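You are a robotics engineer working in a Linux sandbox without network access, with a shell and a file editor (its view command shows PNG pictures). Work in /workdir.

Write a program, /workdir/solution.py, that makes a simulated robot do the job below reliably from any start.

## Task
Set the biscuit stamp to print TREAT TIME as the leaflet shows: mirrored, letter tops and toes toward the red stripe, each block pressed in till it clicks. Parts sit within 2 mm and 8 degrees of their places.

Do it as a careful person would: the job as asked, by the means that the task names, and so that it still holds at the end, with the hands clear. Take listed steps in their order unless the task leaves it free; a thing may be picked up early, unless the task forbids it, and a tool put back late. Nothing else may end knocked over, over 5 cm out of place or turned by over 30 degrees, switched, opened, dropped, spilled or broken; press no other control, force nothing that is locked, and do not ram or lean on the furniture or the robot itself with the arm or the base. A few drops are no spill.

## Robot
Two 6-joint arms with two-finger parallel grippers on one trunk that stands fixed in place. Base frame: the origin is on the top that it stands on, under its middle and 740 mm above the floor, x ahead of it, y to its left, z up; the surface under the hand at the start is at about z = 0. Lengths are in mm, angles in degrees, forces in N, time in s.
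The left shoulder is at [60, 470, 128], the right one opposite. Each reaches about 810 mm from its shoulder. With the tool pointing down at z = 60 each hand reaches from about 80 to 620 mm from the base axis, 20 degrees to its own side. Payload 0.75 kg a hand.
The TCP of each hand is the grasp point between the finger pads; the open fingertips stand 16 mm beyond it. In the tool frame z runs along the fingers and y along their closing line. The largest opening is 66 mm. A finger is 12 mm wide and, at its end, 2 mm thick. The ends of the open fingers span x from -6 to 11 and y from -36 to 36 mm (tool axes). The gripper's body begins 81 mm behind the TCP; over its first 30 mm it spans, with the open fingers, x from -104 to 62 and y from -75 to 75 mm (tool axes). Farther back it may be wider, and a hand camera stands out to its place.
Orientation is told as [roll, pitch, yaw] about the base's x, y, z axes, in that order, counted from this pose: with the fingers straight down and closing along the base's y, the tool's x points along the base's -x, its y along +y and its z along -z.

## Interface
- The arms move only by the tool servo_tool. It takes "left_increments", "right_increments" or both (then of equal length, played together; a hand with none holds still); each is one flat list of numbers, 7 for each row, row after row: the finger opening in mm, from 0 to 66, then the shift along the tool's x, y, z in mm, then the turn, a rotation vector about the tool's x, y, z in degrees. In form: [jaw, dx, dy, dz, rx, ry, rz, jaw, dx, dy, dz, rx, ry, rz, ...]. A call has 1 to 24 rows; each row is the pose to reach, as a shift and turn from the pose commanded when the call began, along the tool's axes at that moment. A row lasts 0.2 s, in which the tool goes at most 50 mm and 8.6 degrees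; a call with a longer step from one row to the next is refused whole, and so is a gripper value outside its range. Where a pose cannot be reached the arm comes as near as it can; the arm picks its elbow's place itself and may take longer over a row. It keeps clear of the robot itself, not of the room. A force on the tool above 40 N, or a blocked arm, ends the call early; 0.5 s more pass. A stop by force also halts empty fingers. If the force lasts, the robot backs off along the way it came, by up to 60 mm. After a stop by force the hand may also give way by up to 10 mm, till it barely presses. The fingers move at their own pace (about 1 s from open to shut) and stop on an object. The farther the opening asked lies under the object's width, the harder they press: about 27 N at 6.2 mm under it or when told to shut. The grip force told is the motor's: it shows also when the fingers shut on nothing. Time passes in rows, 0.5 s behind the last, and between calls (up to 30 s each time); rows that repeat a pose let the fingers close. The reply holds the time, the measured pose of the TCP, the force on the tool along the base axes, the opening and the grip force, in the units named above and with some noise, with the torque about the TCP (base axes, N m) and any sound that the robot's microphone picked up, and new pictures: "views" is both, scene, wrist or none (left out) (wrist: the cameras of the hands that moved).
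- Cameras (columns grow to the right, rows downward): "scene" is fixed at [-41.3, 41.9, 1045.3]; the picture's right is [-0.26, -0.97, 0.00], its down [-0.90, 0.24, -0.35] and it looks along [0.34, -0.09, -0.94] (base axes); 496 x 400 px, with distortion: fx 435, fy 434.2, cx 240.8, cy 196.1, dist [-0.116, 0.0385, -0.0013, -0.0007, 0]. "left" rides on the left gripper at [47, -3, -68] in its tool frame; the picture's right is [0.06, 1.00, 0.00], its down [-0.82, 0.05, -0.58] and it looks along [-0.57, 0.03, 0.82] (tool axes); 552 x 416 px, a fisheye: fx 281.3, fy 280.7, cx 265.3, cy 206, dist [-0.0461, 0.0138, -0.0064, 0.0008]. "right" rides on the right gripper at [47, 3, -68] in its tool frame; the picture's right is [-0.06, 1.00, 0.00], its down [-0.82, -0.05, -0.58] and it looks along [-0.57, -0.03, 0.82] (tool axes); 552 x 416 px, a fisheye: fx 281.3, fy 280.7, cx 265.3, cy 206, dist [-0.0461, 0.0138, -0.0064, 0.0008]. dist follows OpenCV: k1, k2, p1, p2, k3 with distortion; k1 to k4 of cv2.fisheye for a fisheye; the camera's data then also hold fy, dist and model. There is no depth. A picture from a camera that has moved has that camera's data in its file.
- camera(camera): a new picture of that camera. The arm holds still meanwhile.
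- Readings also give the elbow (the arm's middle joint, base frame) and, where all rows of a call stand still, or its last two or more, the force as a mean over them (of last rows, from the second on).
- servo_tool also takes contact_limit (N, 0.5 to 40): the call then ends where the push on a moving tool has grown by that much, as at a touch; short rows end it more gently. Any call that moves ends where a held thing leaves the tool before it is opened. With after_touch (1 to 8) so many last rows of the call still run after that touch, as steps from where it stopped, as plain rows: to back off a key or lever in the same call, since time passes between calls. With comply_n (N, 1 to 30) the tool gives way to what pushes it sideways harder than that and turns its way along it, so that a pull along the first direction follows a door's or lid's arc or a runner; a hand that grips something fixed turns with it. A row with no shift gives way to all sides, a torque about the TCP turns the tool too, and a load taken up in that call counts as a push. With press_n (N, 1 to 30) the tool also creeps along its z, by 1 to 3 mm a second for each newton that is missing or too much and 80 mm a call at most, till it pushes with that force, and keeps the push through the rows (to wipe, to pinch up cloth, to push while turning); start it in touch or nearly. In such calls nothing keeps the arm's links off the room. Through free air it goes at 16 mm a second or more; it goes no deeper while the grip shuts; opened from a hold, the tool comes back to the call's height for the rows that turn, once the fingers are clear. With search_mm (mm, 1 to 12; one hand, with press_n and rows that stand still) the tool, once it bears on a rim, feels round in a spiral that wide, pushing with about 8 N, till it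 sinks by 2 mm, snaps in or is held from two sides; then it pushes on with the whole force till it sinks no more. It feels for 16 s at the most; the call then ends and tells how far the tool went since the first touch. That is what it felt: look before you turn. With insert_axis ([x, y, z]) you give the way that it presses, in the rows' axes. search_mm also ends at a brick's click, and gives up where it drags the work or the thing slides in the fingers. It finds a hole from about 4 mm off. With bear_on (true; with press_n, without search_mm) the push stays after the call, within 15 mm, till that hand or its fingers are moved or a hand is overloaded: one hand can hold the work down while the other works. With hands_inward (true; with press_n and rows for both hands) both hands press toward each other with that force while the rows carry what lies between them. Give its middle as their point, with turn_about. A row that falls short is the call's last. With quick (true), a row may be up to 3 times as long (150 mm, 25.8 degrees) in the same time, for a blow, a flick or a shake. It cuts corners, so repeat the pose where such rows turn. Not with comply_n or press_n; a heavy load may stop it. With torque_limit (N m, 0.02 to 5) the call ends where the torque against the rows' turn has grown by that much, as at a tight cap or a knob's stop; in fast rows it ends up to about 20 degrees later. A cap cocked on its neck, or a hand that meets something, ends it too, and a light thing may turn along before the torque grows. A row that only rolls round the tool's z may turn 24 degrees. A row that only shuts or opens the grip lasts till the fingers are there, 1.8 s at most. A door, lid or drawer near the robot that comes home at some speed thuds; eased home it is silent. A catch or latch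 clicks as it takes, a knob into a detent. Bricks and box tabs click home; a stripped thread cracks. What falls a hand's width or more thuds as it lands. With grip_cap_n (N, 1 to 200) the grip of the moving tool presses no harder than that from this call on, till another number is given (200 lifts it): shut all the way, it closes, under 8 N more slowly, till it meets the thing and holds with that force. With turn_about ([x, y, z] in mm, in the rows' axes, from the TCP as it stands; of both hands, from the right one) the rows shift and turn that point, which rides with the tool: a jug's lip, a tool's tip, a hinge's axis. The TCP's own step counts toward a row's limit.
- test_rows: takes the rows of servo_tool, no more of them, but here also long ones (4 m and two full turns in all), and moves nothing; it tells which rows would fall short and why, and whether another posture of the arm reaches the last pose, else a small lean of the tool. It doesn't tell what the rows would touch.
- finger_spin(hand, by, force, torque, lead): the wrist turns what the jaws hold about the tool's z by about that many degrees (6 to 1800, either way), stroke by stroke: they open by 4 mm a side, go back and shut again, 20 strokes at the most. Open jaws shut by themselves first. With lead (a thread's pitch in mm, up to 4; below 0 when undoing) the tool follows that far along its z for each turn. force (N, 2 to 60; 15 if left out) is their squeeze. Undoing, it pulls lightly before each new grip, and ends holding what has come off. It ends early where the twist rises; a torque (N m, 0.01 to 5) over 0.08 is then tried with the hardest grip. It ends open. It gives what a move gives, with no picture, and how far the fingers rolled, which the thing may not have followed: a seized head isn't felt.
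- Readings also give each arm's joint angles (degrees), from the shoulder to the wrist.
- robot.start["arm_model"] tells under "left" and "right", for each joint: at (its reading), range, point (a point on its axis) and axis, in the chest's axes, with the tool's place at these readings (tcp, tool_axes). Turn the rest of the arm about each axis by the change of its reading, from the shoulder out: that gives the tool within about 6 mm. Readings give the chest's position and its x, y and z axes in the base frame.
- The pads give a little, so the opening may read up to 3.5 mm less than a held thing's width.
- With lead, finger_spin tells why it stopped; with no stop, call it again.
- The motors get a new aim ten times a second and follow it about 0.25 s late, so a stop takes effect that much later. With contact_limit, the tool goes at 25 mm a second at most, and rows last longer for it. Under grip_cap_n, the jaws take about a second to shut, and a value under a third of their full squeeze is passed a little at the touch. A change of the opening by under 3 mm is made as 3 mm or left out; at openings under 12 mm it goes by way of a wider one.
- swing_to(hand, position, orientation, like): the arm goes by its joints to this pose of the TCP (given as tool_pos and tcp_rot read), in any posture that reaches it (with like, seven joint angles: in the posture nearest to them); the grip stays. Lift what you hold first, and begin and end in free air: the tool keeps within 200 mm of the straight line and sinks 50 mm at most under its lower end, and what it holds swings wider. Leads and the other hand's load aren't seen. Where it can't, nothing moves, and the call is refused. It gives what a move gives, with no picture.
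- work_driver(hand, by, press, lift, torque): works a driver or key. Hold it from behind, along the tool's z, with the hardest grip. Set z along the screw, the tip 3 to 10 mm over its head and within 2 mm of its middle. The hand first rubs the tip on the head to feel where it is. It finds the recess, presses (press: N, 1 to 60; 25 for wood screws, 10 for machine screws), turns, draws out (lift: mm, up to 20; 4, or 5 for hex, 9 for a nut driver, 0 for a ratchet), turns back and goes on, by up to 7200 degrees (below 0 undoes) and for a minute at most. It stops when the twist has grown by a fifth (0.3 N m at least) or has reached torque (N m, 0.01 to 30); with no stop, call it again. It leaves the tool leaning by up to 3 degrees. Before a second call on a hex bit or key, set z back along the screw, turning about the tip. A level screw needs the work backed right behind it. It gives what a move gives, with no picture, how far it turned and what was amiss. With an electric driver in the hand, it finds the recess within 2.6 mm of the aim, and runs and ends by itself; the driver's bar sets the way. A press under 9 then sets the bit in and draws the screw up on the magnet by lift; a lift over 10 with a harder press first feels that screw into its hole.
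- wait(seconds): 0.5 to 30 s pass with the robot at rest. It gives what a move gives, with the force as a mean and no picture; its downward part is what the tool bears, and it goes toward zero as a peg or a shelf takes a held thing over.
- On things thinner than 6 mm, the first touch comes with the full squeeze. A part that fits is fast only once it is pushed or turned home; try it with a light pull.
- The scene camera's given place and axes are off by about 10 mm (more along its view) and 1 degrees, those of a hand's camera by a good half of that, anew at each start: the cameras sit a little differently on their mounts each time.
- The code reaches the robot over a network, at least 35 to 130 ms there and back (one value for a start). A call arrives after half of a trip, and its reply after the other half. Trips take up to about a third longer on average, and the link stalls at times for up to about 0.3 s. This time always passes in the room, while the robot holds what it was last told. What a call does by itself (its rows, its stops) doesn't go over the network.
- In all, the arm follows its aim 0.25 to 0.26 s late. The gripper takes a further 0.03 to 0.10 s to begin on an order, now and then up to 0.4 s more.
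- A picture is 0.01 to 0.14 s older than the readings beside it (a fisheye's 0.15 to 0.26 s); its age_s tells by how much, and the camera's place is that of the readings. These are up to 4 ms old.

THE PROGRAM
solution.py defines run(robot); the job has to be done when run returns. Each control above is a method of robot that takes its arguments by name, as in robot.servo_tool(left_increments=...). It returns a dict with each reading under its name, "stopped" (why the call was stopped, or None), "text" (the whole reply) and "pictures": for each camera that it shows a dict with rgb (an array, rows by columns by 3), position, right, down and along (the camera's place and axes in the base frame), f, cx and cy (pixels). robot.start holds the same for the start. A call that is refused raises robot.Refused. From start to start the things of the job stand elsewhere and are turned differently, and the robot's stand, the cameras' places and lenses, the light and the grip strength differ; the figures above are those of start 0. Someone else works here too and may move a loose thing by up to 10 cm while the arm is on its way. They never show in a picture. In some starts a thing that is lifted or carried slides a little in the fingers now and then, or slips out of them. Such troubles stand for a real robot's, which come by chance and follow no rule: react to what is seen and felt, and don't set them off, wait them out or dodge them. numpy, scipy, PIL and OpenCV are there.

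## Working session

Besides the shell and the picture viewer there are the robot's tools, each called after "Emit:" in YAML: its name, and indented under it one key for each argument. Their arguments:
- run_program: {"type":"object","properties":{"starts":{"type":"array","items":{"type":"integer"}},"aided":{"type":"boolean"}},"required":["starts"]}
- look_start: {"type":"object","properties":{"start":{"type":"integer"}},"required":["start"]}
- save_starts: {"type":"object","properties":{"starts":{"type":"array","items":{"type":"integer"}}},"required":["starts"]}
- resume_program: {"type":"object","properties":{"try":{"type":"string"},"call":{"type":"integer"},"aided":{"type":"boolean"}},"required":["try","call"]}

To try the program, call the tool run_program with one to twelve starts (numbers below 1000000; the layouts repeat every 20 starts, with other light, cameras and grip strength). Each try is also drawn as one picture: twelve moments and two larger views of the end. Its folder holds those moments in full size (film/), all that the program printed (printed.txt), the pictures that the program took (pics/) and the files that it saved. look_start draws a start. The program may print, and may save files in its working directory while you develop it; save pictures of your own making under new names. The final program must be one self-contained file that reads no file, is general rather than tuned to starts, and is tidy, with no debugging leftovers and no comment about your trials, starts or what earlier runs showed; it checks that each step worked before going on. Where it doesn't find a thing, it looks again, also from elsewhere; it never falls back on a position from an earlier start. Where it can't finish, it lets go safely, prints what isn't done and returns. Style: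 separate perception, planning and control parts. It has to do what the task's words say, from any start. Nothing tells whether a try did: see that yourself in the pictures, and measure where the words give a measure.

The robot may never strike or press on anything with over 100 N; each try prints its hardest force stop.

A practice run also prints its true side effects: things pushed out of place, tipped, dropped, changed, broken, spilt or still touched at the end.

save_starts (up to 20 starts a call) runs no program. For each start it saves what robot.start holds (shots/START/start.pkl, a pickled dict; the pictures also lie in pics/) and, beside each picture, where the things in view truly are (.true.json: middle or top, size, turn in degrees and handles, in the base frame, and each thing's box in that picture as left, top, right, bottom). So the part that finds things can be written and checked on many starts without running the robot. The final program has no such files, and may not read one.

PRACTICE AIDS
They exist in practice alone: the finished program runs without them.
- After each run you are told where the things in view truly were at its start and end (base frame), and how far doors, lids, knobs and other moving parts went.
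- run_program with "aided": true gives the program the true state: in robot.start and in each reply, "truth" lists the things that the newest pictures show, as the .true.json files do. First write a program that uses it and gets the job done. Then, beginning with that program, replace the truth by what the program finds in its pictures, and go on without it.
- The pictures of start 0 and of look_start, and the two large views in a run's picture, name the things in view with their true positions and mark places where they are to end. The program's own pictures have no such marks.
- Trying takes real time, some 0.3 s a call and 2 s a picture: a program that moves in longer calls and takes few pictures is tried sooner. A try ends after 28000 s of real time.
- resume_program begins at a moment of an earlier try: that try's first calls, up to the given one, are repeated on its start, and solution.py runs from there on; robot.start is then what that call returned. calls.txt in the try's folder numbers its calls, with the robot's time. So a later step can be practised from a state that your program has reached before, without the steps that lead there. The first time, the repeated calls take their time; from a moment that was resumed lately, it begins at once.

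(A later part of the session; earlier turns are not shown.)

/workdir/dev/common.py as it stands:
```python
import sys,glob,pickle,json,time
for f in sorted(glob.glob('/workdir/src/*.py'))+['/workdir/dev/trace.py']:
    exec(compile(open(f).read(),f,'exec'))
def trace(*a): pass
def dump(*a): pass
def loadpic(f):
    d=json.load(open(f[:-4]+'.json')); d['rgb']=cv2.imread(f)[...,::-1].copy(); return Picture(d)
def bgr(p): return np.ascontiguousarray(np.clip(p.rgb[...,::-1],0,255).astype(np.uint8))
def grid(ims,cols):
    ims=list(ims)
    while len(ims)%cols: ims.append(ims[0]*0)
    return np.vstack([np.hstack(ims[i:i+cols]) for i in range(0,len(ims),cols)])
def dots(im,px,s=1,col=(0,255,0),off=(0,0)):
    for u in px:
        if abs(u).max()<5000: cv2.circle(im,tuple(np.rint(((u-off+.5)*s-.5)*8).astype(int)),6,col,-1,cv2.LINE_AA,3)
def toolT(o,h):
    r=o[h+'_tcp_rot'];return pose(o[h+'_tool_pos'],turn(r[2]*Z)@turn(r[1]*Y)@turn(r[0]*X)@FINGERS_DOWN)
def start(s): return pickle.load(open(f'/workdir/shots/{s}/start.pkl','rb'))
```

```bash
cd /workdir && sed -n 204,306p runs/019_start13/out.txt | cut -c1-230
```

```text
409 PLAN left upright None [309.86 -27.01  26.5 ] width 24.0 lean 0 yaw -140 att 1 cramped 0
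413   refit [312.18 -25.02  27.04] moved [2.32 1.99 0.54] 0.27 rating 0.97 0.94
413   glyph ('R', False) [(0.98, 'R', 0), (0.56, 'M', 1)] e 0.93
413 -- 4 set 8 sure 0 unsure  cpu 31
413 PLAN right upright R [312.18 -25.02  27.04] width 24.0 lean 0 yaw 40 att 2 cramped 0
423   refit [311.47 -25.35  26.67] moved [-0.71 -0.33 -0.37] 0.69 rating 0.79 0.81
423   glyph ('R', False) [(0.97, 'R', 0), (0.59, 'M', 1)] e 0.89
423   identify [282.28  19.  ] flat [277.67  31.61  20.55] -0.88 whole False
426   at [-0.31  0.16 -1.44] 0.23 F [1.  1.4 2.3] op 39.8 0.1
427   at [-0.15  0.2  -1.67] 0.14 F [ 0.  -0.7  0.2] op 22.8 29.1
429 -- 4 set 7 sure 0 unsure held cpu 32
430   held [ 3.42  0.25 11.97] moved [-0.12  0.25  0.65] [ 0.23 -0.57  0.04] rating 1.93 0.98
430   glyph ('R', False) [(0.97, 'R', 0), (0.59, 'M', 1)] e 0.85
435   mark [-0.04 -0.48]
435   glyph ('R', False) [(0.98, 'R', 0), (0.6, 'M', 1)] e 0.85
435   bar [ 0.17 -0.01 -0.25  0.32  0.01  0.01] 0.95 61 marks (2, 0) rating 82
442   at [-0.07 -0.48  0.29] 0.85 F [-1.4 -3.5 -1.4] op 22.8 29.1
443   dip [-0.72  0.16  7.62] F [-3.4 -5.3 -0.1] clicked False
446   at [-0.14 -0.31 -0.09] 0.67 F [ 1.5  0.7 -1. ] op 22.8 29.5
448   dip [ 0.15 -0.08  7.03] F [-4.8 -8.4 15.9] clicked False
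450   at [0.05 0.17 0.8 ] 0.33 F [-0.8 -1.   0.5] op 22.8 30.0
451   dip [0.85 0.51 6.46] F [-4.2 -8.5 18.1] clicked False
452   at [-0.35  0.14 -0.32] 0.22 F [ 4.   6.7 -0.6] op 22.8 28.8
453   dip [0.09 0.22 6.21] F [-2.9 -6.1 17.2] clicked False
456   at [-0.1  -0.2  -0.16] 0.4 F [ 1.   1.5 -2. ] op 22.8 28.9
457   dip [-0.77  0.06  6.45] F [-5.2 -9.3 16.5] clicked False
460   at [ 0.48 -0.1   0.61] 0.41 F [ 2.5  3.7 -3.1] op 22.8 28.5
461   dip [0.57 0.92 5.62] F [-5.3 -9.2 16.7] clicked False
464   dip [1.01 1.37 7.06] F [-1.8 -4.1 -1.9] clicked False
469   at [-0.4  -0.26 -0.24] 0.68 F [ 0.2 -0.9 -2. ] op 22.8 28.7
470   dip [-0.43 -0.8   6.56] F [-3.7 -7.3 14.5] clicked False
472   at [-0.34 -0.25 -0.53] 0.25 F [-0.5 -2.9  0.8] op 22.8 29.5
474   dip [ 0.72 -0.67  6.57] F [-5.1 -9.4 16.5] clicked False
476   at [-0.26 -0.19 -0.01] 0.62 F [-0.5  0.1 -1.2] op 22.8 28.7
477   dip [0.   0.69 5.34] F [ -6.1 -11.2  19. ] clicked False
480   dip [-0.01  0.85  5.35] F [-1.7 -1.9 -1.5] clicked False
482   at [0.18 0.39 0.05] 0.34 F [ 1.7  3.1 -2.7] op 22.8 29.1
484   dip [-0.42  0.89  5.24] F [-3.1 -6.8 18.2] clicked False
486   dip [-0.35  1.    5.14] F [ 0.7  2.4 -1.6] clicked False
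486 TROUBLE the block didn't go into its pocket
489 -- 4 set 7 sure 0 unsure held cpu 32
490   mark [ 0. -0.]
490   glyph ('R', False) [(0.92, 'R', 0), (0.58, 'M', 1)] e 0.85
491   mark [-0.18  0.17]
491   glyph ('R', False) [(0.92, 'R', 0), (0.58, 'M', 1)] e 0.85
491   bar [-1.71  1.08 -0.25  0.34 -0.01  0.24] 0.95 55 marks (2, 0) rating 76
499   at [-0.55 -0.75  0.36] 0.87 F [ 1.   1.6 -0.7] op 22.8 28.7
500   dip [-1.59 -0.55  9.04] F [ 0.4 -0.2  1.9] clicked False
501   at [-0.19  0.37  0.84] 0.51 F [ 3.5  6.8 -0.5] op 22.8 29.3
502   dip [-0.42  0.18  4.74] F [-3.8 -7.9 17.1] clicked False
505   dip [-0.84 -0.17  4.64] F [-0.3 -3.2 -2.5] clicked False
508   at [-0.16  0.06 -1.04] 0.49 F [ 2.   3.7 -2.9] op 22.8 29.0
510   dip [ 0.26 -0.32  4.59] F [-4.5 -6.8 14.6] clicked False
512   dip [ 0.42 -0.47  4.63] F [ 1.5  2.  -1.1] clicked False
516   at [-0.01 -0.03  0.21] 0.3 F [1.1 1.3 1.2] op 22.8 29.5
517   dip [-0.57 -0.31  4.56] F [-3.4 -5.8 17.9] clicked False
520   dip [-1.27 -0.43  4.66] F [-1.8 -2.5 -0.5] clicked False
522   at [-0.41 -0.23  0.53] 0.31 F [ 1.7  3.9 -1.1] op 22.8 29.1
523   dip [0.28 0.09 3.56] F [-5.8 -8.9 15.3] clicked False
526   dip [0.54 0.17 3.59] F [-0.6  0.7  2.2] clicked False
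529   at [-0.13 -0.36 -0.05] 0.49 F [ 0.   0.  -1.2] op 22.8 29.7
530   dip [-0.82 -0.13  3.6 ] F [-3.3 -4.5 15.6] clicked False
533   dip [-0.68 -0.    3.45] F [ 0.4 -1.5  2.5] clicked False
538   at [-0.2  -0.41  0.37] 0.21 F [-0.3  0.6  0.9] op 22.8 28.3
540   dip [-0.34  0.56  4.55] F [-4.3 -7.9 15.3] clicked False
542   dip [-0.37  0.45  4.45] F [-1.5 -1.3  1.1] clicked False
545   at [-0.01 -0.15  0.07] 0.2 F [ 2.8  4.9 -3.1] op 22.8 28.9
546   dip [0.13 0.58 4.42] F [-4.6 -8.9 16.5] clicked False
549   dip [0.02 0.34 4.06] F [-2.  -2.1  1.3] clicked False
554   at [-0.6   0.16  0.11] 0.43 F [ 0.9  0.5 -1. ] op 22.8 29.1
556   dip [ 0.31 -0.79  4.51] F [-0.8 -3.5 12.8] clicked False
558   dip [-0.5  -0.63  3.31] F [1.  0.1 1.5] clicked False
562   at [-0.32 -0.37  0.45] 0.51 F [-0.9 -1.8  0.8] op 22.8 29.6
564   dip [-0.23  0.56  4.22] F [-4.8 -8.4 13.9] clicked False
566   dip [-0.17  0.36  3.81] F [-0.4 -1.4 -1.2] clicked False
566 TROUBLE the block didn't go into its pocket
569 -- 4 set 7 sure 0 unsure held cpu 33
570   mark [-0.61 -0.29]
570   glyph ('R', False) [(0.82, 'R', 0), (0.52, 'M', 1)] e 0.85
572   mark [-0. -0.]
572   glyph ('R', False) [(0.83, 'R', 0), (0.52, 'M', 1)] e 0.85
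572   bar [-1.17  0.67 -0.22  0.35 -0.27  0.08] 0.94 74 marks (2, 0) rating 93
575   at [-0.29 -0.18 -0.23] 0.26 F [ 2.3  4.9 -3.2] op 22.8 28.9
576   dip [-1.65 -0.46  7.7 ] F [-2.  -1.9 -0.6] clicked False
581   at [0.34 0.73 0.62] 0.08 F [ 0.8  2.4 -1.7] op 22.8 29.3
583   dip [-0.12  0.13  2.46] F [-2.8 -7.8 12.5] clicked False
584 pushed 14 [ 0.5  2.  19.2] [ 232.59 -133.22   65.01] False
586 pushed 22 [ 3.2  5.3 22.8] [ 232.59 -133.17   64.73] False
587 pushed 30 [ 4.   8.3 31.4] [ 232.43 -133.23   64.19] False
588    ! None pop 
588 pushed 38 [ 3.4  5.3 31.3] [ 232.39 -133.43   61.14] False
590    ! stopped in row 4 (right hand): the force on the tool passed its limit at 43 N (the readings are from after the stop); the commanded pose is now the measured one pop 
591   held [2.3  0.19 2.97] moved [-1.11 -0.06 -9.01] [ -0.02 -15.64   0.39] rating 0.92 0.71
591   glyph None [(0.53, 'T', 0), (0.5, 'I', 0)] e 0.94
591 TROUBLE the block slid in the fingers and didn't go into its pocket
594 -- 4 set 7 sure 0 unsure held cpu 33
595   held [4.62 0.23 3.65] moved [2.32 0.04 0.68] [-0.26 -0.89  0.27] rating 1.73 0.87
595   glyph ('R', False) [(0.97, 'R', 0), (0.56, 'M', 1)] e 0.95
595  SETDOWN upright [311.04 -67.05  26.5 ] lean 17 yaw -80 onward True cost 32.2
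598   mark [ 0.2  -0.21]
598   glyph ('R', False) [(0.97, 'R', 0), (0.57, 'E', 0)] e 0.95
601   at [0.28 0.82 0.64] 0.24 F [0.6 0.  6.4] op 22.8 29.1
603 -- 4 set 8 sure 0 unsure  cpu 33
```

```bash
cd /workdir && sed -n 459,504p runs/019_start13/out.txt | cut -c1-230; cat src/k_arm.py
```

```text
898 PLAN left upright None [157.02  90.51  26.5 ] width 24.0 lean 0 yaw -230 att 2 cramped 0
903   refit [159.88  93.39  26.97] moved [2.86 2.88 0.47] 0.42 rating 0.98 1.0
903   glyph ('T', True) [(0.98, 'T', 1), (0.83, 'I', 0)] e 0.91
903   identify [115.96 100.6 ] flat [103.34 109.79   8.74] -0.48 whole False
903   identify [140.96 143.1 ] inverted [136.95 154.38  10.36] -0.16 whole False
903 -- 7 set 5 sure 0 unsure  cpu 44
903 PLAN left upright T [159.88  93.39  26.97] width 24.0 lean 0 yaw -50 att 3 cramped 0
912   refit [159.56  93.44  27.27] moved [-0.32  0.05  0.3 ] 0.28 rating 0.94 1.0
912   glyph ('T', False) [(0.98, 'T', 0), (0.83, 'I', 0)] e 0.9
912   identify [187.02  16.29] on edge [188.25   0.29  24.  ] -0.27 whole False
912   identify [217.02  76.29] inverted [217.61  77.54  22.49] -0.51 whole False
915   at [1.14 0.1  0.76] 0.35 F [ 1.  -1.6  3.3] op 40.1 0.1
916   at [ 0.98  0.84 -0.07] 0.41 F [ 0.1  0.3 -0.7] op 22.8 28.8
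918 -- 7 set 4 sure 0 unsure held cpu 45
919   held [ 3.09  0.03 13.27] moved [-0.35  0.03  0.33] [ 0.28  0.6  -0.18] rating 1.69 0.8
919   glyph ('T', False) [(0.97, 'T', 0), (0.83, 'I', 0)] e 0.85
925   mark [0.15 0.53]
925   glyph ('T', False) [(0.98, 'T', 0), (0.84, 'I', 0)] e 0.85
925   bar [-0.53  0.17  0.14  0.56  0.21 -0.04] 1.0 49 marks (6, 0) rating 121
934   at [-0.33  1.    2.51] 0.27 F [-4.8 14.3 -3. ] op 22.8 28.9
935   dip [-2.2   0.79  9.03] F [-3.1  9.   1.9] clicked False
940   at [ 0.02  0.57 -3.51] 0.39 F [  3.2 -12.3  -0.3] op 22.8 29.1
942   dip [-0.57  0.12  3.48] F [-0.3 -1.2  6. ] clicked False
944   dip [-0.82  0.2   3.56] F [  4.3 -14.8   2.7] clicked False
947   at [ 0.22  0.31 -1.33] 0.4 F [ 3.7 -8.2  2.5] op 22.8 28.7
948   dip [-0.    0.01  8.06] F [ 0.7 -2.5  9.2] clicked False
952   at [-0.32 -0.13 -1.45] 0.57 F [ 2.1 -4.5  0.7] op 22.8 28.9
954   dip [0.93 0.08 8.31] F [-5.  15.2  3.4] clicked False
956   at [0.26 0.39 1.06] 0.28 F [-0.8  2.3  0.7] op 22.8 29.1
958   dip [0.03 0.52 4.74] F [ 0.1 -1.4  2.7] clicked False
960   dip [0.45 0.04 6.42] F [-2.3 10.2 -3.5] clicked False
966   at [ 0.69 -1.76  7.  ] 0.45 F [-4.9 13.3 17.6] op 22.8 29.2
967   dip [ 0.64 -1.69 10.28] F [-0.1  1.6 27.8] clicked False
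972   at [-0.37  0.94 -2.94] 0.31 F [  4.5 -10.3   1.9] op 22.8 29.5
973   dip [-1.92  0.14 -2.53] F [0.2 0.5 0.7] clicked False
975 pushed 14 [ 2.5 -6.7 18.5] [230.79 -71.22  59.82] False
976 pushed 22 [-4.  11.8 24.8] [231.   -71.    59.24] False
978    ! stopped in row 4 (left hand): the force on the tool passed its limit at 40 N (the readings are from after the stop); the commanded pose is now the measured one None 
979   held [ 0.11 -0.04  5.58] moved [-2.98 -0.07 -7.69] [-0.09 21.77  0.47] rating 0.33 0.54
979   glyph None [(0.22, 'T', 0), (0.2, 'I', 0)] e 0.85
983   bar [-1.   -0.1  -0.15  0.51  0.08 -0.03] 0.87 58 marks (5, 1) rating 97
983 SEAT 6 T None [(0.44, 'T', 0), (0.43, 'E', 1)] clicked False
983 TROUBLE a block isn't in its pocket
983 -- 7 set 4 sure 1 unsure  cpu 46
994 -- 7 set 4 sure 0 unsure  cpu 46
994 PLAN right flat None [ 368.73 -107.64   20.86] width 24.0 lean 0 yaw -180 att 0 cramped 0
# =============================================================================
# Control
# =============================================================================

class Trouble(Exception):
    """A step didn't work; the job looks again and goes on if it can."""


OPEN = 66.0
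FRICTION_LAG = np.array([0.15, 0.65, 0.33, 0.12, 0.17, 0.12])     # degrees that each joint trails its aim
STIFFNESS = np.array([0.75, 4.6, 4.0, 0.17, 0.65, 0.18])          # N m for each degree that it is held back
SHOULDER = 1


def told_pose(reply, hand):
    roll, pitch, yaw = reply[hand + "_tcp_rot"]
    return pose(reply[hand + "_tool_pos"], turn(yaw * Z) @ turn(pitch * Y) @ turn(roll * X) @ FINGERS_DOWN)


class Arm:
    """One arm, moved in true base coordinates, with its joints' friction made up for."""

    def __init__(self, robot, hand):
        self.robot, self.hand = robot, hand
        self.side = 1 if hand == "left" else -1
        self.kinematics = Kinematics(robot.start, hand)
        first = Picture(robot.start["pictures"][hand])
        self.told_mount = inverse(told_pose(robot.start, hand)) @ first.told
        self.calibration = Calibration(self.kinematics, self.told_mount)
        self.jaw = min(OPEN, robot.start[hand + "_opening"])
        self.clicked = self.popped = False
        self._read(robot.start)
        self.aim = self.joints.copy()
        self.rest = self.kinematics.posture(tool_pose(self.kinematics.shoulder * [1, 0.96, 0] + [170, 0, 250], -20 * self.side))

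    # ---- readings ----

    def _read(self, reply):
        joints = np.array(reply[self.hand + "_joint angles"], float)[JOINTS]
        jacobian, gap = self.kinematics.linearise(joints, told_pose(reply, self.hand))
        weighted = jacobian.T / np.r_[[0.2] * 3, [0.06] * 3] ** 2
        self.joints = joints + np.linalg.solve(weighted @ jacobian + np.eye(6) / 0.035 ** 2, weighted @ gap)
        self.opening = reply[self.hand + "_opening"]
        self.force = np.array(reply[self.hand + "_force"], float)
        self.reply = reply
        heard = str(reply.get("heard"))
        self.clicked |= "snap" in heard or "click" in heard
        self.popped |= "pop" in heard

    @property
    def true_joints(self):
        return self.joints + self.calibration.offsets

    @property
    def tool(self):
        return self.kinematics.forward(self.true_joints)

    def look(self):
        """A picture from the hand's camera, placed by the calibration, with the fingers masked."""
        self._send([self.aim], rest=0, views="wrist")
        picture = Picture(self.reply["pictures"][self.hand])
        picture.joints, picture.tool = self.joints, self.tool
        picture.frame = self.calibration.camera(self.joints)
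        cover_fingers(picture, self.calibration.mount(), self.opening)
        return picture

    # ---- moves ----

    def _send(self, aims, rest=1, **options):
        """Go through these joint aims and stay at the last for some rows; returns whether nothing hindered it."""
        aims = np.vstack([sweep(self.kinematics, [self.aim, *aims], 48.0, 8.3)[1:]] + [aims[-1]] * rest)
        for part in np.array_split(aims, -(-len(aims) // 22)):
            base = inverse(self.kinematics.forward(self.aim))
            rows = [float(value) for tool in self.kinematics.forward(part) for value in (self.jaw, *untwist(base @ tool))]
            self._read(self.robot.servo_tool(**{self.hand + "_increments": rows}, **options))
            trace("call", self, part, options)
            if self.reply["stopped"] or "out of reach" in self.reply["text"]:
                self.aim = self.joints.copy()
                return False
            self.aim = part[-1]
        return True

    def follow(self, path, jaw=None, touching=False):
        """Go through true joint angles, one a row; returns whether the end was reached unhindered."""
        if jaw is not None:
            self.jaw = jaw
        last, ways, aims = self.joints, np.zeros(6, int), []
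        turned = self.joints.copy()
        for joints in np.array(path) - self.calibration.offsets:
            change = np.where(np.abs(joints - last) > 0.04, np.sign(joints - last), 0).astype(int)
            turned = np.where((change != 0) & (change != ways), last, turned)
            ways = np.where(change != 0, change, ways)
            last = np.where(change != 0, joints, last)
            aims.append(joints + ways * FRICTION_LAG)
        if not self._send(aims):
            return False
        if not touching:
            ways = np.where(np.abs(self.joints - turned) > 0.1, np.sign(self.joints - turned), ways)
            drift = (self.aim - self.joints - ways * FRICTION_LAG) * (ways != 0)
            self.aim = self.aim - drift * (0.9 if len(path) > 3 else 0.55)
        return True

    def _posture(self, target):
        """The joint angles for a pose that is near."""
        goal = self.kinematics.posture(target)
        goal[5] = self.joints[5] + wrap(goal[5] - self.joints[5])
        if self.kinematics.room(goal) < -3:
            raise Trouble(f"the {self.hand} arm can't reach there")
        return goal + np.linalg.solve(*self.kinematics.linearise(goal, target))

    def line(self, target, step=12.0, touching=False):
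        """Go straight to a pose that is near."""
        return self.follow(sweep(self.kinematics, [self.true_joints, self._posture(target)], step)[1:], touching=touching)

    def lift(self, height=HOVER):
        """Go straight up; returns whether the hand got there."""
        goal = shifted(self.tool, height * Z)
        for _ in range(3):
            if self.line(goal) and self.tool[2, 3] > goal[2, 3] - 8:
                return True
        return False

    def settle(self, target, within, tries):
        """Close in on a pose that is near.  A joint moves by jerks, so as few of them are used as will do."""
        weights = 1 / np.array([0.7 * within, 0.7 * within, 1.0, 0.8, 0.8, 0.8])
        for _ in range(tries):
            jacobian, gap = self.kinematics.linearise(self.true_joints, target)
            if np.linalg.norm(gap[:2]) < within and abs(gap[2]) < max(1.5, within) and np.abs(gap[3:]).max() < max(1.2, within):
                return
            slope, miss = jacobian * weights[:, None], gap * weights
            steps = [np.linalg.lstsq(slope * used, miss, rcond=None)[0] * used for used in itertools.product((0, 1), repeat=6)]
            step = min(steps, key=lambda step: ((miss - slope @ step) ** 2).sum() + ((0.06 * slope[:, step != 0]) ** 2).sum())
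            if not self.follow([self.true_joints + step]):
                return

    def dip(self, through, above, below):
        """Go down through a pose by the shoulder alone: the other joints keep still, and so the way is true."""
        posture = self._posture(through)
        per_mm = np.eye(6)[SHOULDER] / self.kinematics.linearise(posture, through)[0][2, SHOULDER]
        start = self.kinematics.forward(posture + above * per_mm)
        if not self.line(start, 5):
            return False
        self.settle(start, 0.5, 4)
        trace("at", self, start)
        depth = self.tool[2, 3] - through[2, 3] + below + 0.4 * FRICTION_LAG[SHOULDER] / abs(per_mm[SHOULDER])
        return self.follow(self.true_joints - np.linspace(0, depth, 4)[1:, None] * per_mm, touching=True)

    def grip(self, jaw):
        """Open or shut the jaws with the arm at rest."""
        self.jaw = jaw
        self._send([self.joints], rest=2)

    def push(self, force, **options):
        """Bear straight down on what the tool touches: the soft joints turn their aims' lead into that force."""
        jacobian, _ = self.kinematics.linearise(self.true_joints, self.tool)
        lead = -force * np.degrees(jacobian[2]) / 1000 / STIFFNESS
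        aim = self.joints + lead + np.sign(lead) * (np.abs(lead) > 0.2) * FRICTION_LAG
        return self._send(np.linspace(self.aim, aim, 4)[1:], **options)

    def relax(self):
        """Stop pushing."""
        self._send(np.linspace(self.aim, self.joints, 3)[1:])
```

```bash
cd /workdir && cat dev/trace.py && cat dev/ld.py && cat dev/sum.py && ls runs/019_start13/dbg | tr '\n' ' ' | cut -c1-3000
```

```text
import pickle as _pk, time as _tm, os as _os
_S=dict(t=0,n=0,cpu=_tm.process_time())
def lp(*a):
    with open('out.txt','a') as f: print(f"{_S['t']:.0f}",*[np.round(x,2) if isinstance(x,(np.ndarray,float,np.floating)) else x for x in a],file=f)
def dump(tag,obj):
    with open('trace.pkl','ab') as f: _pk.dump((tag,obj),f)
def _shot(tag,p,frame,text):
    _os.makedirs('dbg',exist_ok=True); r=70; s=2
    fr=inverse(p.frame)@frame; c=np.clip(np.rint(p.project(fr[:3,3])).astype(int),0,p.size-1)
    im=cv2.copyMakeBorder(np.clip(p.rgb[...,::-1],0,255).astype(np.uint8),r,r,r,r,0)[c[1]:c[1]+2*r,c[0]:c[0]+2*r]
    im=cv2.resize(im,None,fx=s,fy=s,interpolation=cv2.INTER_CUBIC); ol,cr=BLOCK_EDGES.seen_from(fr); px=p.project(carry(fr,BLOCK_EDGES.points))
    for m,col in((ol,(0,255,0)),(cr,(255,0,0))):
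        for u in px[m]: cv2.circle(im,tuple(int(v) for v in np.rint(((u-c+r+.5)*s-.5)*8)),5,col,-1,cv2.LINE_AA,3)
    cv2.putText(im,f"{_S['t']:.0f} {tag} {text}",(2,12),0,.42,(0,255,255)); _S['k']=_S.get('k',0)+1
    cv2.imwrite(f"dbg/{_S['k']:04d}_{tag}.jpg",im)
def _pack(o):
    return {k:v for k,v in o.__dict__.items() if k!='sighted'}
def trace(kind,*a):
    if kind=='call':
        arm,aims,opt=a; _S['t']=arm.reply['t']
        r={k:v for k,v in arm.reply.items() if k not in('pictures','truth')}
        dump('call',dict(hand=arm.hand,aims=np.array(aims),opt=opt,reply=r,joints=arm.joints,cal=arm.calibration.values,mount=arm.calibration.seen_mount,pics=list(arm.reply.get('pictures',{}))))
        if r['stopped'] or r.get('heard'): lp('   !',r['stopped'],r.get('heard'),r.get(f'the {arm.hand} tool went since the first touch',''))
    elif kind=='start': dump('start',{k:v if k!='pictures' else {h:dict(d,rgb=np.zeros((4,4,3))) for h,d in v.items()} for k,v in a[0].items()})
    elif kind=='state':
        j=a[0]; w=j.world
        if _S['t']>2200 or _S.get('tr',0)>12 or _os.path.exists('/workdir/STOP'): raise Trouble('dev abort')
        arms=[dict({k:v for k,v in m.__dict__.items() if k not in('robot','reply','kinematics','calibration')},cal=(m.calibration.values,m.calibration.seen_mount)) for m in j.arms]
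        dump('state',dict(t=_S['t'],arms=arms,world={k:v for k,v in w.__dict__.items() if k!='blocks'},blocks=[_pack(b) for b in w.blocks],held=j.held and _pack(j.held),
            grasp=j.grasp and (j.arms.index(j.grasp.arm),j.grasp.hold,j.grasp.width,j.grasp.cramped),unparked=[j.arms.index(m) for m in j.unparked],rest={k:v for k,v in j.__dict__.items() if k not in('robot','arms','world','held','grasp','unparked')}))
        lp('--',len(w.filled),'set',sum(b.sure for b in w.blocks),'sure',sum(not b.sure for b in w.blocks),'unsure','held' if j.held else '','cpu',round(_tm.process_time()-_S['cpu']))
    elif kind=='glyph':
        p,b,found=a; e=unit((inverse(b.frame)@p.frame)[:3,3])
        if e[2]>.55: lp('  glyph',found,[(round(float(x),2),n,int(t)) for x,n,t in getattr(read_glyph,'matches',[])[:2]],'e',e[2])
    elif kind=='identify':
        p,f,spot=a; lp('  identify',spot[:2],rest_of(f.frame),f.frame[:3,3],f.rating,'whole',shows_whole(p,f.frame[:3,3])); _shot('id',p,f.frame,f'{rest_of(f.frame)} {f.rating:.2f}')
    elif kind=='refit':
        p,f,fr=a; lp('  refit',f.frame[:3,3],'moved',f.frame[:3,3]-fr[:3,3],angle_between(f.frame,fr),'rating',f.rating,f.support); _shot('refit',p,f.frame,f'{f.rating:.2f} {f.support:.2f}')
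    elif kind=='held':
        p,f,h=a; lp('  held',f.frame[:3,3],'moved',f.frame[:3,3]-h[:3,3],turn_vector(f.frame[:3,:3]@h[:3,:3].T),'rating',f.rating,f.support); _shot('held',p,p.tool@f.frame,f'{f.rating:.2f} {f.support:.2f}')
    elif kind=='bar':
        p,f,b=a; lp('  bar',untwist(inverse(b)@p.frame@f.frame),f.support,f.count,'marks',getattr(f,'marks',0),'rating',round(f.rating))
    elif kind=='seat':
        p,fr,i,found,cl=a; lp('SEAT',i,ROW[i],found,[(round(float(x),2),n,int(t)) for x,n,t in getattr(read_glyph,'matches',[])[:2]],'clicked',cl); _shot('seat',p,fr,f'{i} {found} {cl}')
    elif kind=='at':
        m,T=a; lp('  at',m.tool[:3,3]-T[:3,3],angle_between(m.tool,T),'F',m.force,'op',m.opening,m.reply[m.hand+'_grasp_force'])
    elif kind=='dip':
        m,T=a; lp('  dip',(inverse(T)@m.tool)[:3,3]*[1,1,-1],'F',m.force,'clicked',m.clicked)
    elif kind=='mark':
        if a[0] is not None and a[1] is not None: lp('  mark',a[0]-a[1])
    elif kind=='plan':
        b,g=a; T=g.tool(b.frame); lp('PLAN',g.arm.hand,rest_of(b.frame),b.glyph,b.position,'width',g.width,'lean',round(np.degrees(np.arcsin(T[2,0]))),'yaw',round(heading(T[:3,1])-90),'att',b.attempts,'cramped',g.cramped)
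    elif kind=='setdown':
        s=a[0]; lp(' SETDOWN',rest_of(s.frame),s.frame[:3,3],'lean',round(np.degrees(np.arcsin(s.tool[2,0]))),'yaw',round(heading(s.tool[:3,1])-90),'onward',s.onward,'cost',s.cost)
    else: lp(kind,*a); _S['tr']=_S.get('tr',0)+(kind=='TROUBLE')
np.set_printoptions(precision=2,suppress=True,linewidth=170)
def restore(robot,run,t):
    L=[]
    with open(f'/workdir/runs/{run}/trace.pkl','rb') as f:
        while True:
            try: L.append(_pk.load(f))
            except EOFError: break
    d=min((o for k,o in L if k=='state'),key=lambda o:abs(o['t']-t))
    class R: start=[o for k,o in L if k=='start'][0]
    dump('start',R.start)
    j=Job(R); j.robot=robot
    def blk(b):
        o=Block(b['frame']); o.__dict__.update(b); return o
    for m,s in zip(j.arms,d['arms']):
        m.calibration.values,m.calibration.seen_mount=s.pop('cal'); m.__dict__.update(s); m.robot=robot
    j.world.__dict__.update(d['world']); j.world.blocks=[blk(b) for b in d['blocks']]; j.held=d['held'] and blk(d['held'])
    j.grasp=d['grasp'] and Grasp(j.arms[d['grasp'][0]],*d['grasp'][1:]); j.unparked=[j.arms[i] for i in d['unparked']]; j.__dict__.update(d['rest']); _S['t']=d['t']
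    return j
exec(open('/workdir/dev/common.py').read())
import os
def load_trace(run):
    L=[]
    with open(f'/workdir/runs/{run}/trace.pkl','rb') as f:
        while True:
            try: L.append(pickle.load(f))
            except EOFError: break
    return L
def run_pics(run,final=True):
    """pictures of a run with the calibrated frames"""
    L=load_trace(run); s=int(run.split('start')[1].split('_')[0])
    st=start(s) if s<20 else [d for t,d in L if t=='start'][0]
    calls=[d for t,d in L if t=='call' and d['pics']]
    out=[]
    for h in('left','right'):
        fs=sorted(glob.glob(f'/workdir/runs/{run}/pics/*_{h}.png'),key=lambda f:int(os.path.basename(f).split('_')[0]))[1:]
        cs=[c for c in calls if h in c['pics']]
        k=Kinematics(st,h)
        for f,c in zip(fs,cs):
            cal=Calibration(k,(cs[-1] if final else c)['mount']); cal.values=(cs[-1] if final else c)['cal']
            p=loadpic(f); p.name=os.path.basename(f)[:-4]; p.hand=h; p.joints=c['joints']; p.frame=cal.camera(p.joints); p.tool=k.forward(p.joints+cal.offsets); p.opening=c['reply'][h+'_opening']; p.call=c; p.mount=cal.mount()
            cover_fingers(p,cal.mount(),p.opening); out.append(p)
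    return sorted(out,key=lambda p:int(p.name.split('_')[0]))
def crop(p,centre,r,s):
    c=np.rint(centre).astype(int); im=cv2.copyMakeBorder(bgr(p),r,r,r,r,0)
    c=np.clip(c,0,p.size-1)
    return cv2.resize(im[c[1]:c[1]+2*r,c[0]:c[0]+2*r],None,fx=s,fy=s,interpolation=cv2.INTER_CUBIC),c-r
def saved_pics(f='/workdir/v/pics013.pkl'):
    out=[]
    for d in pickle.load(open(f,'rb')):
        p=Picture.__new__(Picture); p.__dict__.update(d)
        if 'held' in d: h=Fit(None); h.__dict__.update(d['held']); p.held=h
        out.append(p)
    return out
def wake(p):
    p.rgb=p.rgb.astype(np.float32); p.smooth=cv2.GaussianBlur(p.rgb,(0,0),.7); return p
import sys,re,numpy as np
for run in sys.argv[1:]:
    L=open(f'/workdir/runs/{run}/out.txt',errors='ignore').read().splitlines()
    print('==',run,L[-1][:60]); cur=''
    for l in L:
        if '  dip' in l: v=re.search(r'\[(.*?)\]',l).group(1).split(); cur+=f' {float(v[2]):.0f}({float(v[0]):+.1f},{float(v[1]):+.1f})'
        elif ' pushed' in l: cur+=' P'+l.split()[2]
        elif 'SEAT' in l: w=l.split(); print(' ',w[0],w[2],w[3],cur,'OK' if 'False) [' in l and l.endswith('True') else l[l.index('SEAT'):]); cur=''
        elif 'TROUBLE' in l or ('   ! ' in l and 'snap' not in l): print(' ',cur,l[:150]); cur=''
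0001_id.jpg 0002_id.jpg 0003_id.jpg 0004_id.jpg 0005_id.jpg 0006_id.jpg 0007_id.jpg 0008_id.jpg 0009_id.jpg 0010_id.jpg 0011_id.jpg 0012_id.jpg 0013_id.jpg 0014_id.jpg 0015_id.jpg 0016_id.jpg 0017_id.jpg 0018_refit.jpg 0019_held.jpg 0020_id.jpg 0021_refit.jpg 0022_id.jpg 0023_held.jpg 0024_seat.jpg 0025_refit.jpg 0026_id.jpg 0027_held.jpg 0028_held.jpg 0029_id.jpg 0030_refit.jpg 0031_held.jpg 0032_seat.jpg 0033_refit.jpg 0034_id.jpg 0035_held.jpg 0036_id.jpg 0037_refit.jpg 0038_held.jpg 0039_seat.jpg 0040_refit.jpg 0041_id.jpg 0042_held.jpg 0043_held.jpg 0044_id.jpg 0045_id.jpg 0046_refit.jpg 0047_held.jpg 0048_seat.jpg 0049_refit.jpg 0050_held.jpg 0051_held.jpg 0052_id.jpg 0053_refit.jpg 0054_refit.jpg 0055_id.jpg 0056_held.jpg 0057_held.jpg 0058_held.jpg 0059_seat.jpg 0060_seat.jpg 0061_seat.jpg 0062_seat.jpg 0063_refit.jpg 0064_held.jpg 0065_seat.jpg 0066_refit.jpg 0067_held.jpg 0068_held.jpg 0069_refit.jpg 0070_held.jpg 0071_held.jpg 0072_refit.jpg 0073_held.jpg 0074_seat.jpg 0075_refit.jpg 0076_held.jpg 0077_held.jpg 0078_refit.jpg 0079_held.jpg 0080_id.jpg 0081_refit.jpg 0082_held.jpg 0083_seat.jpg 0084_refit.jpg 0085_held.jpg 0086_held.jpg 0087_id.jpg 0088_refit.jpg 0089_id.jpg 0090_held.jpg 0091_held.jpg 0092_refit.jpg 0093_id.jpg 0094_id.jpg 0095_refit.jpg 0096_id.jpg 0097_id.jpg 0098_held.jpg 0099_held.jpg 0100_seat.jpg 0101_refit.jpg 0102_held.jpg 0103_held.jpg 0104_refit.jpg 0105_held.jpg 0106_refit.jpg 0107_held.jpg 0108_held.jpg 0109_seat.jpg 0110_refit.jpg 0111_held.jpg 0112_held.jpg 0113_id.jpg 0114_refit.jpg 0115_held.jpg 0116_held.jpg 0117_refit.jpg 0118_held.jpg 0119_seat.jpg 0120_refit.jpg 0121_held.jpg 0122_held.jpg 0123_held.jpg 0124_held.jpg 0125_refit.jpg 0126_held.jpg 0127_refit.jpg 0128_held.jpg 0129_seat.jpg 0130_refit.jpg 0131_id.jpg 0132_id.jpg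 0133_id.jpg 0134_held.jpg 0135_held.jpg 0136_refit.jpg 0137_id.jpg 0138_id.jpg 0139_held.jpg 0140_id.jpg 0141_refit.jpg 0142_held.jpg 0143_seat.jpg 0144_seat.jpg 0145_seat.jpg 0146_seat.jpg 0147_seat.jpg 0148_seat.jpg 0149_seat.jpg 0150_seat.jpg 0151_seat.jpg 0152_seat.jpg 0153_seat.jpg 0154_seat.jpg 0155_id.jpg 0156_id.jpg 0157_id.jpg 0158_id.jpg 
```

```bash
cd /workdir && cat src/a_head.py src/b_models.py src/c_picture.py
```

```text
"""Set the biscuit stamp to print TREAT TIME.

Parts of this file: geometry and part models, perception, arm calibration,
planning, control, and the job itself (run).  Lengths are in mm, angles in degrees.
"""
import itertools

import cv2
import numpy as np
from scipy.optimize import least_squares

# =============================================================================
# Geometry
# =============================================================================

X, Y, Z = np.eye(3)
FINGERS_DOWN = np.diag([-1.0, 1.0, -1.0])


def turn(vector):
    """Rotation matrix of a rotation vector."""
    return cv2.Rodrigues(np.radians(np.asarray(vector, float)))[0]


def turn_vector(matrix):
    """Rotation vector of a rotation matrix."""
    skew = np.array([matrix[2, 1] - matrix[1, 2], matrix[0, 2] - matrix[2, 0], matrix[1, 0] - matrix[0, 1]]) / 2
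    sine, cosine = np.linalg.norm(skew), (np.trace(matrix) - 1) / 2
    if cosine < -0.9:
        return np.degrees(cv2.Rodrigues(np.ascontiguousarray(matrix))[0].ravel())
    return np.degrees(skew * (np.arctan2(sine, cosine) / sine if sine > 1e-12 else 1.0))


def pose(position=(0, 0, 0), rotation=None):
    """A 4 x 4 pose, or a stack of them."""
    position, rotation = np.asarray(position, float), np.eye(3) if rotation is None else rotation
    result = np.zeros(np.broadcast_shapes(position.shape[:-1], rotation.shape[:-2]) + (4, 4))
    result[..., :3, :3], result[..., :3, 3], result[..., 3, 3] = rotation, position, 1.0
    return result


def twist(six):
    """Pose from a shift and a rotation vector."""
    return pose(six[:3], turn(six[3:]))


def untwist(frame):
    return np.r_[frame[:3, 3], turn_vector(frame[:3, :3])]


def inverse(frame):
    return pose(-frame[:3, :3].T @ frame[:3, 3], frame[:3, :3].T)


def carry(frame, points):
    """Points moved by a pose, or by each of a stack of poses."""
    if frame.ndim == 2:
        return np.asarray(points, float) @ frame[:3, :3].T + frame[:3, 3]
    return points @ np.swapaxes(frame[:, :3, :3], 1, 2) + frame[:, None, :3, 3]


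def shifted(frame, shift):
    return pose(frame[..., :3, 3] + shift, frame[..., :3, :3])


def unit(vectors):
    return vectors / (np.linalg.norm(vectors, axis=-1, keepdims=True) + 1e-12)


def nearest_rotation(matrix):
    u, _, v = np.linalg.svd(matrix)
    return u @ v


def heading(vector):
    return np.degrees(np.arctan2(vector[..., 1], vector[..., 0]))


def wrap(angle):
    return (angle + 180) % 360 - 180


def distance(a, b):
    return float(np.linalg.norm(a[:3, 3] - b[:3, 3]))


def angle_between(a, b):
    return float(np.linalg.norm(turn_vector(a[:3, :3].T @ b[:3, :3])))


def box_corners(low, high):
    return np.array(list(itertools.product(*zip(low, high))), float)


def tool_pose(position, yaw, lean=0.0):
    """Fingers down, turned by yaw; a positive lean lifts the side of the hand camera."""
    return pose(position, turn(yaw * Z) @ FINGERS_DOWN @ turn(lean * Y))


# =============================================================================
# The parts
# =============================================================================

# Bar frame: x along the row of pockets, y toward the red stripe, z up, origin on the middle of its top.
PITCH, POCKET, POCKET_DEPTH = 18.0, (14.75, 20.8), 8.0
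BAR_HALF, STRIPE_FROM, BAR_TOP, BOARD_TOP = (113.0, 19.0), 13.4, 43.0, 12.0
BAR = ((-116, -22, -31), (116, 22, 0))
# The board, the cradle on it and the room that the leaflets stand in, in the frame of the bar in its cradle.
BOARD, CRADLE = ((-320, -108, -60), (320, 212, -31)), ((-131, -31, -31), (131, 31, -22))
LEAFLET_FACE, BEHIND_BOARD = pose([0, 220, -BAR_TOP], turn(-25 * X)), ((-600, 295, -60), (600, 600, 230))
# The leaflet's row as seen from above, left to right with the stripe on top.
ROW = ("paw", "E", "M", "I", "T", "bone", "T", "A", "E", "R", "T", "paw")

# Block frame: as the bar's when the block is set; origin in the middle of its head.
HEAD = (np.array([-8.5, -12.0, -7.5]), np.array([8.5, 12.0, 7.5]))
FOOT = (np.array([-6.9, -10.0, -14.5]), np.array([6.9, 10.0, -7.5]))
GLYPH = (np.array([-6.8, -9.6, 7.5]), np.array([6.8, 9.6, 10.5]))
BLOCK = (np.array([-8.5, -12.0, -14.5]), np.array([8.5, 12.0, 10.5]))
HEAD_ROUND, FOOT_ROUND = 0.6, 1.1


class Block:
    """A loose block.  Unless it is `sure`, only its place is known; once its glyph is read, y points to that one's top."""

    def __init__(self, frame, sure=False):
        self.frame, self.sure = frame, sure
        self.glyph, self.readings = None, 0
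        self.views, self.sighted = [], None
        self.attempts, self.missed = 0, []

    def doubt(self):
        self.sure, self.glyph, self.readings, self.views = False, None, 0, []

    @property
    def position(self):
        return self.frame[:3, 3]


def pocket_x(index):
    return (index - (len(ROW) - 1) / 2) * PITCH


def seat(index):
    """Pose, in the bar's frame, of a block that is set."""
    return pose([pocket_x(index), 0, -HEAD[0][2]])


# =============================================================================
# Perception
# =============================================================================

class Picture:
    """One picture with its lens.  `frame` is the best known pose of the camera in the base frame."""

    def __init__(self, data):
        self.rgb = np.ascontiguousarray(np.asarray(data["rgb"])[..., :3], dtype=np.float32)
        self.smooth = cv2.GaussianBlur(self.rgb, (0, 0), 0.7)
        self.size = np.array(self.rgb.shape[1::-1])
        self.focal = np.array([data["f"], data.get("fy", data["f"])], float)
        self.centre = np.array([data["cx"], data["cy"]], float)
        self.fisheye = data.get("model") == "fisheye"
        self.dist = np.asarray(data.get("dist", np.zeros(5)), float)
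        axes = np.array([data["right"], data["down"], data["along"]], float).T
        self.told = pose(data["position"], nearest_rotation(axes))
        self.frame = self.told
        self.hidden = np.zeros(self.rgb.shape[:2], np.uint8)
        if self.fisheye:
            self.hidden[:] = 1
            cv2.circle(self.hidden, tuple(int(c) for c in self.size // 2), int(0.5 * self.size[0]), 0, -1)
        self.beyond_lens = self.hidden.copy()

    def project(self, points):
        """Pixels of points given in the camera's frame."""
        k, flat, depth = self.dist, points[..., :2], points[..., 2:]
        if self.fisheye:
            radius = np.linalg.norm(flat, axis=-1, keepdims=True) + 1e-9
            theta = np.arctan2(radius, depth)
            t2 = np.minimum(theta * theta, 2.0)
            return flat * (theta * (1 + t2 * (k[0] + t2 * (k[1] + t2 * (k[2] + t2 * k[3])))) / radius) \
                * self.focal + self.centre
        flat = flat / np.maximum(depth, 1e-3)
        a, b = flat[..., 0], flat[..., 1]
        r2 = a * a + b * b
        gain = 1 + r2 * (k[0] + r2 * (k[1] + r2 * k[4]))
        bent = np.stack([a * gain + 2 * k[2] * a * b + k[3] * (r2 + 2 * a * a),
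                         b * gain + k[2] * (r2 + 2 * b * b) + 2 * k[3] * a * b], -1)
        return bent * self.focal + self.centre

    def pixels(self, points):
        """Pixels of points given in the base frame."""
        return self.project(carry(inverse(self.frame), points))

    def rays(self, pixels):
        """Directions, in the camera's frame, of pixels."""
        pixels = np.asarray(pixels, float).reshape(-1, 1, 2)
        lens = np.array([[self.focal[0], 0, self.centre[0]], [0, self.focal[1], self.centre[1]], [0, 0, 1]])
        undo = cv2.fisheye.undistortPoints if self.fisheye else cv2.undistortPoints
        flat = undo(pixels, lens, self.dist).reshape(-1, 2)
        return unit(np.c_[flat, np.ones(len(flat))])

    def on_level(self, pixels, height):
        """Where the rays of pixels meet a level plane."""
        rays, eye = self.rays(pixels) @ self.frame[:3, :3].T, self.frame[:3, 3]
        return eye + rays * ((height - eye[2]) / np.minimum(rays[:, 2:], -1e-3))

    def sample(self, pixels, image=None):
        image = self.smooth if image is None else image
        pixels = np.asarray(pixels, np.float32)
        return cv2.remap(image, pixels[..., 0], pixels[..., 1], cv2.INTER_LINEAR, borderMode=cv2.BORDER_REPLICATE)

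    def shows(self, pixels, hidden=None, rim=3):
        hidden = self.hidden if hidden is None else hidden
        inside = ((pixels >= rim) & (pixels < self.size - 1 - rim)).all(-1)
        index = np.clip(np.rint(pixels), 0, self.size - 1).astype(int)
        return inside & (hidden[index[..., 1], index[..., 0]] == 0)

    def cover(self, mask, points, margin=0):
        """Mark the outline of a convex body (points in the camera's frame) in a mask."""
        if (points[:, 2] > -0.5 * np.linalg.norm(points, axis=1)).all():
            hull = cv2.convexHull(np.rint(self.project(points)).astype(np.int32))
            cv2.fillConvexPoly(mask, hull, 1)
            if margin:
                cv2.polylines(mask, [hull], True, 1, 2 * margin + 1)

    def flatten(self, plane, xs, ys, hidden=None):
        """The picture as it lies on the xy plane of a frame (given in the camera's frame), and what shows."""
        grid = np.stack([*np.meshgrid(xs, ys), np.zeros((len(ys), len(xs)))], -1)
        pixels = self.project(carry(plane, grid))
        return self.sample(pixels), self.shows(pixels, hidden)


class Edges:
    """Points on the edges of a model, each with the edge's direction and the side that faces outward."""

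    def __init__(self, lines, spacing):
        points, along, outward, line_of = [], [], [], []
        for number, (start, end, out) in enumerate(lines):
            start, end = np.asarray(start, float), np.asarray(end, float)
            count = max(2, round(np.linalg.norm(end - start) / spacing))
            for share in (np.arange(count) + 0.5) / count:
                points.append(start + share * (end - start))
                along.append(unit(end - start))
                outward.append(out)
                line_of.append(number)
        self.points, self.along = np.array(points), np.array(along)
        self.outward, self.line = np.array(outward, float), np.array(line_of)

    def in_picture(self, picture, frame, chosen=slice(None)):
        """Pixels of the points and the edges' outward normals in the picture."""
        points = self.points[chosen]
        pixels = picture.project(carry(frame, points))
        along = unit(picture.project(carry(frame, points + 0.1 * self.along[chosen])) - pixels)
        normals = along[:, ::-1] * [-1, 1]
        out = picture.project(carry(frame, points + 0.1 * self.outward[chosen])) - pixels
        return pixels, normals * np.where((normals * out).sum(1) < 0, -1, 1)[:, None]


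def find_steps(picture, pixels, normals, reach, strength):
    """Along each normal, the offset and size of the best step; strength() rates colour gradients."""
    offsets = np.arange(-np.ceil(2 * reach) - 2, np.ceil(2 * reach) + 3) / 2
    colours = picture.sample(pixels[:, None] + offsets[None, :, None] * normals[:, None])
    size = strength(colours[:, 2:] - colours[:, :-2], colours[:, 1:-1])
    inner = size[:, 1:-1]
    peaks = np.where((inner >= size[:, :-2]) & (inner >= size[:, 2:]), inner, 0)
    best = (np.sqrt(np.maximum(peaks, 0)) / (1 + 0.7 * (offsets[2:-2] / reach) ** 2)).argmax(1)
    rows = np.arange(len(best))
    before, top, after = size[rows, best], size[rows, best + 1], size[rows, best + 2]
    refined = np.clip(0.25 * (before - after) / np.minimum(before - 2 * top + after, -1e-6), -0.25, 0.25)
    return offsets[best + 2] + refined, peaks[rows, best]


MARK_WEIGHT = 4.0     # a mark counts for as much as so many edge points


class Fit:
    """A model's pose in the camera's frame and how well the picture bears it out."""

    def __init__(self, frame, support=0.0, count=0, information=None):
        self.frame, self.support, self.count, self.information = frame, support, count, information
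        self.rating = -1.0


def fit_edges(picture, edges, frame, visible, strength, floor, reaches, prior, spread, marks=()):
    """Move a model until its edges lie on the picture's.

    visible(frame) picks the edge points that show; the pose is held toward `prior`
    with `spread` (mm and degrees about the model's own axes).  Marks are pairs of
    a point of the model and the pixel at which it has been found.
    """
    stiffness = np.diag(1 / np.asarray(spread, float) ** 2)
    nudges = [twist(1e-2 * step) for step in np.eye(6)]
    for reach in reaches:
        chosen = np.flatnonzero(visible(frame))
        if len(chosen) < 12:
            return Fit(frame)
        points = edges.points[chosen]
        pixels, normals = edges.in_picture(picture, frame, chosen)
        offset, size = find_steps(picture, pixels, normals, reach, strength)
        found, count = size > floor, len(points)
        for (point, pixel), normal in itertools.product(marks, np.eye(2)):
            expected = picture.project(carry(frame, point))
            points, pixels, normals = np.vstack([points, point]), np.vstack([pixels, expected]), np.vstack([normals, normal])
            offset, found = np.r_[offset, (pixel - expected) @ normal], np.r_[found, MARK_WEIGHT]
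        slope = np.stack([((picture.project(carry(frame @ nudge, points)) - pixels) * normals).sum(1) / 1e-2
                          for nudge in nudges], 1)
        drift, step = untwist(inverse(prior) @ frame), np.zeros(6)
        for scale in (0.7 * reach, 0.4 * reach, max(0.25 * reach, 0.4)):
            weight = found / (1 + ((offset - slope @ step) / scale) ** 2) ** 2 / max(0.5, 0.3 * reach) ** 2
            information = (slope.T * weight) @ slope
            step = np.linalg.solve(information + stiffness, (slope.T * weight) @ offset - stiffness @ drift)
        frame = frame @ twist(step)
    good = (found * (np.abs(offset - slope @ step) < 0.8))[:count]
    return Fit(frame, good.mean(), int(good.sum()), information)
```

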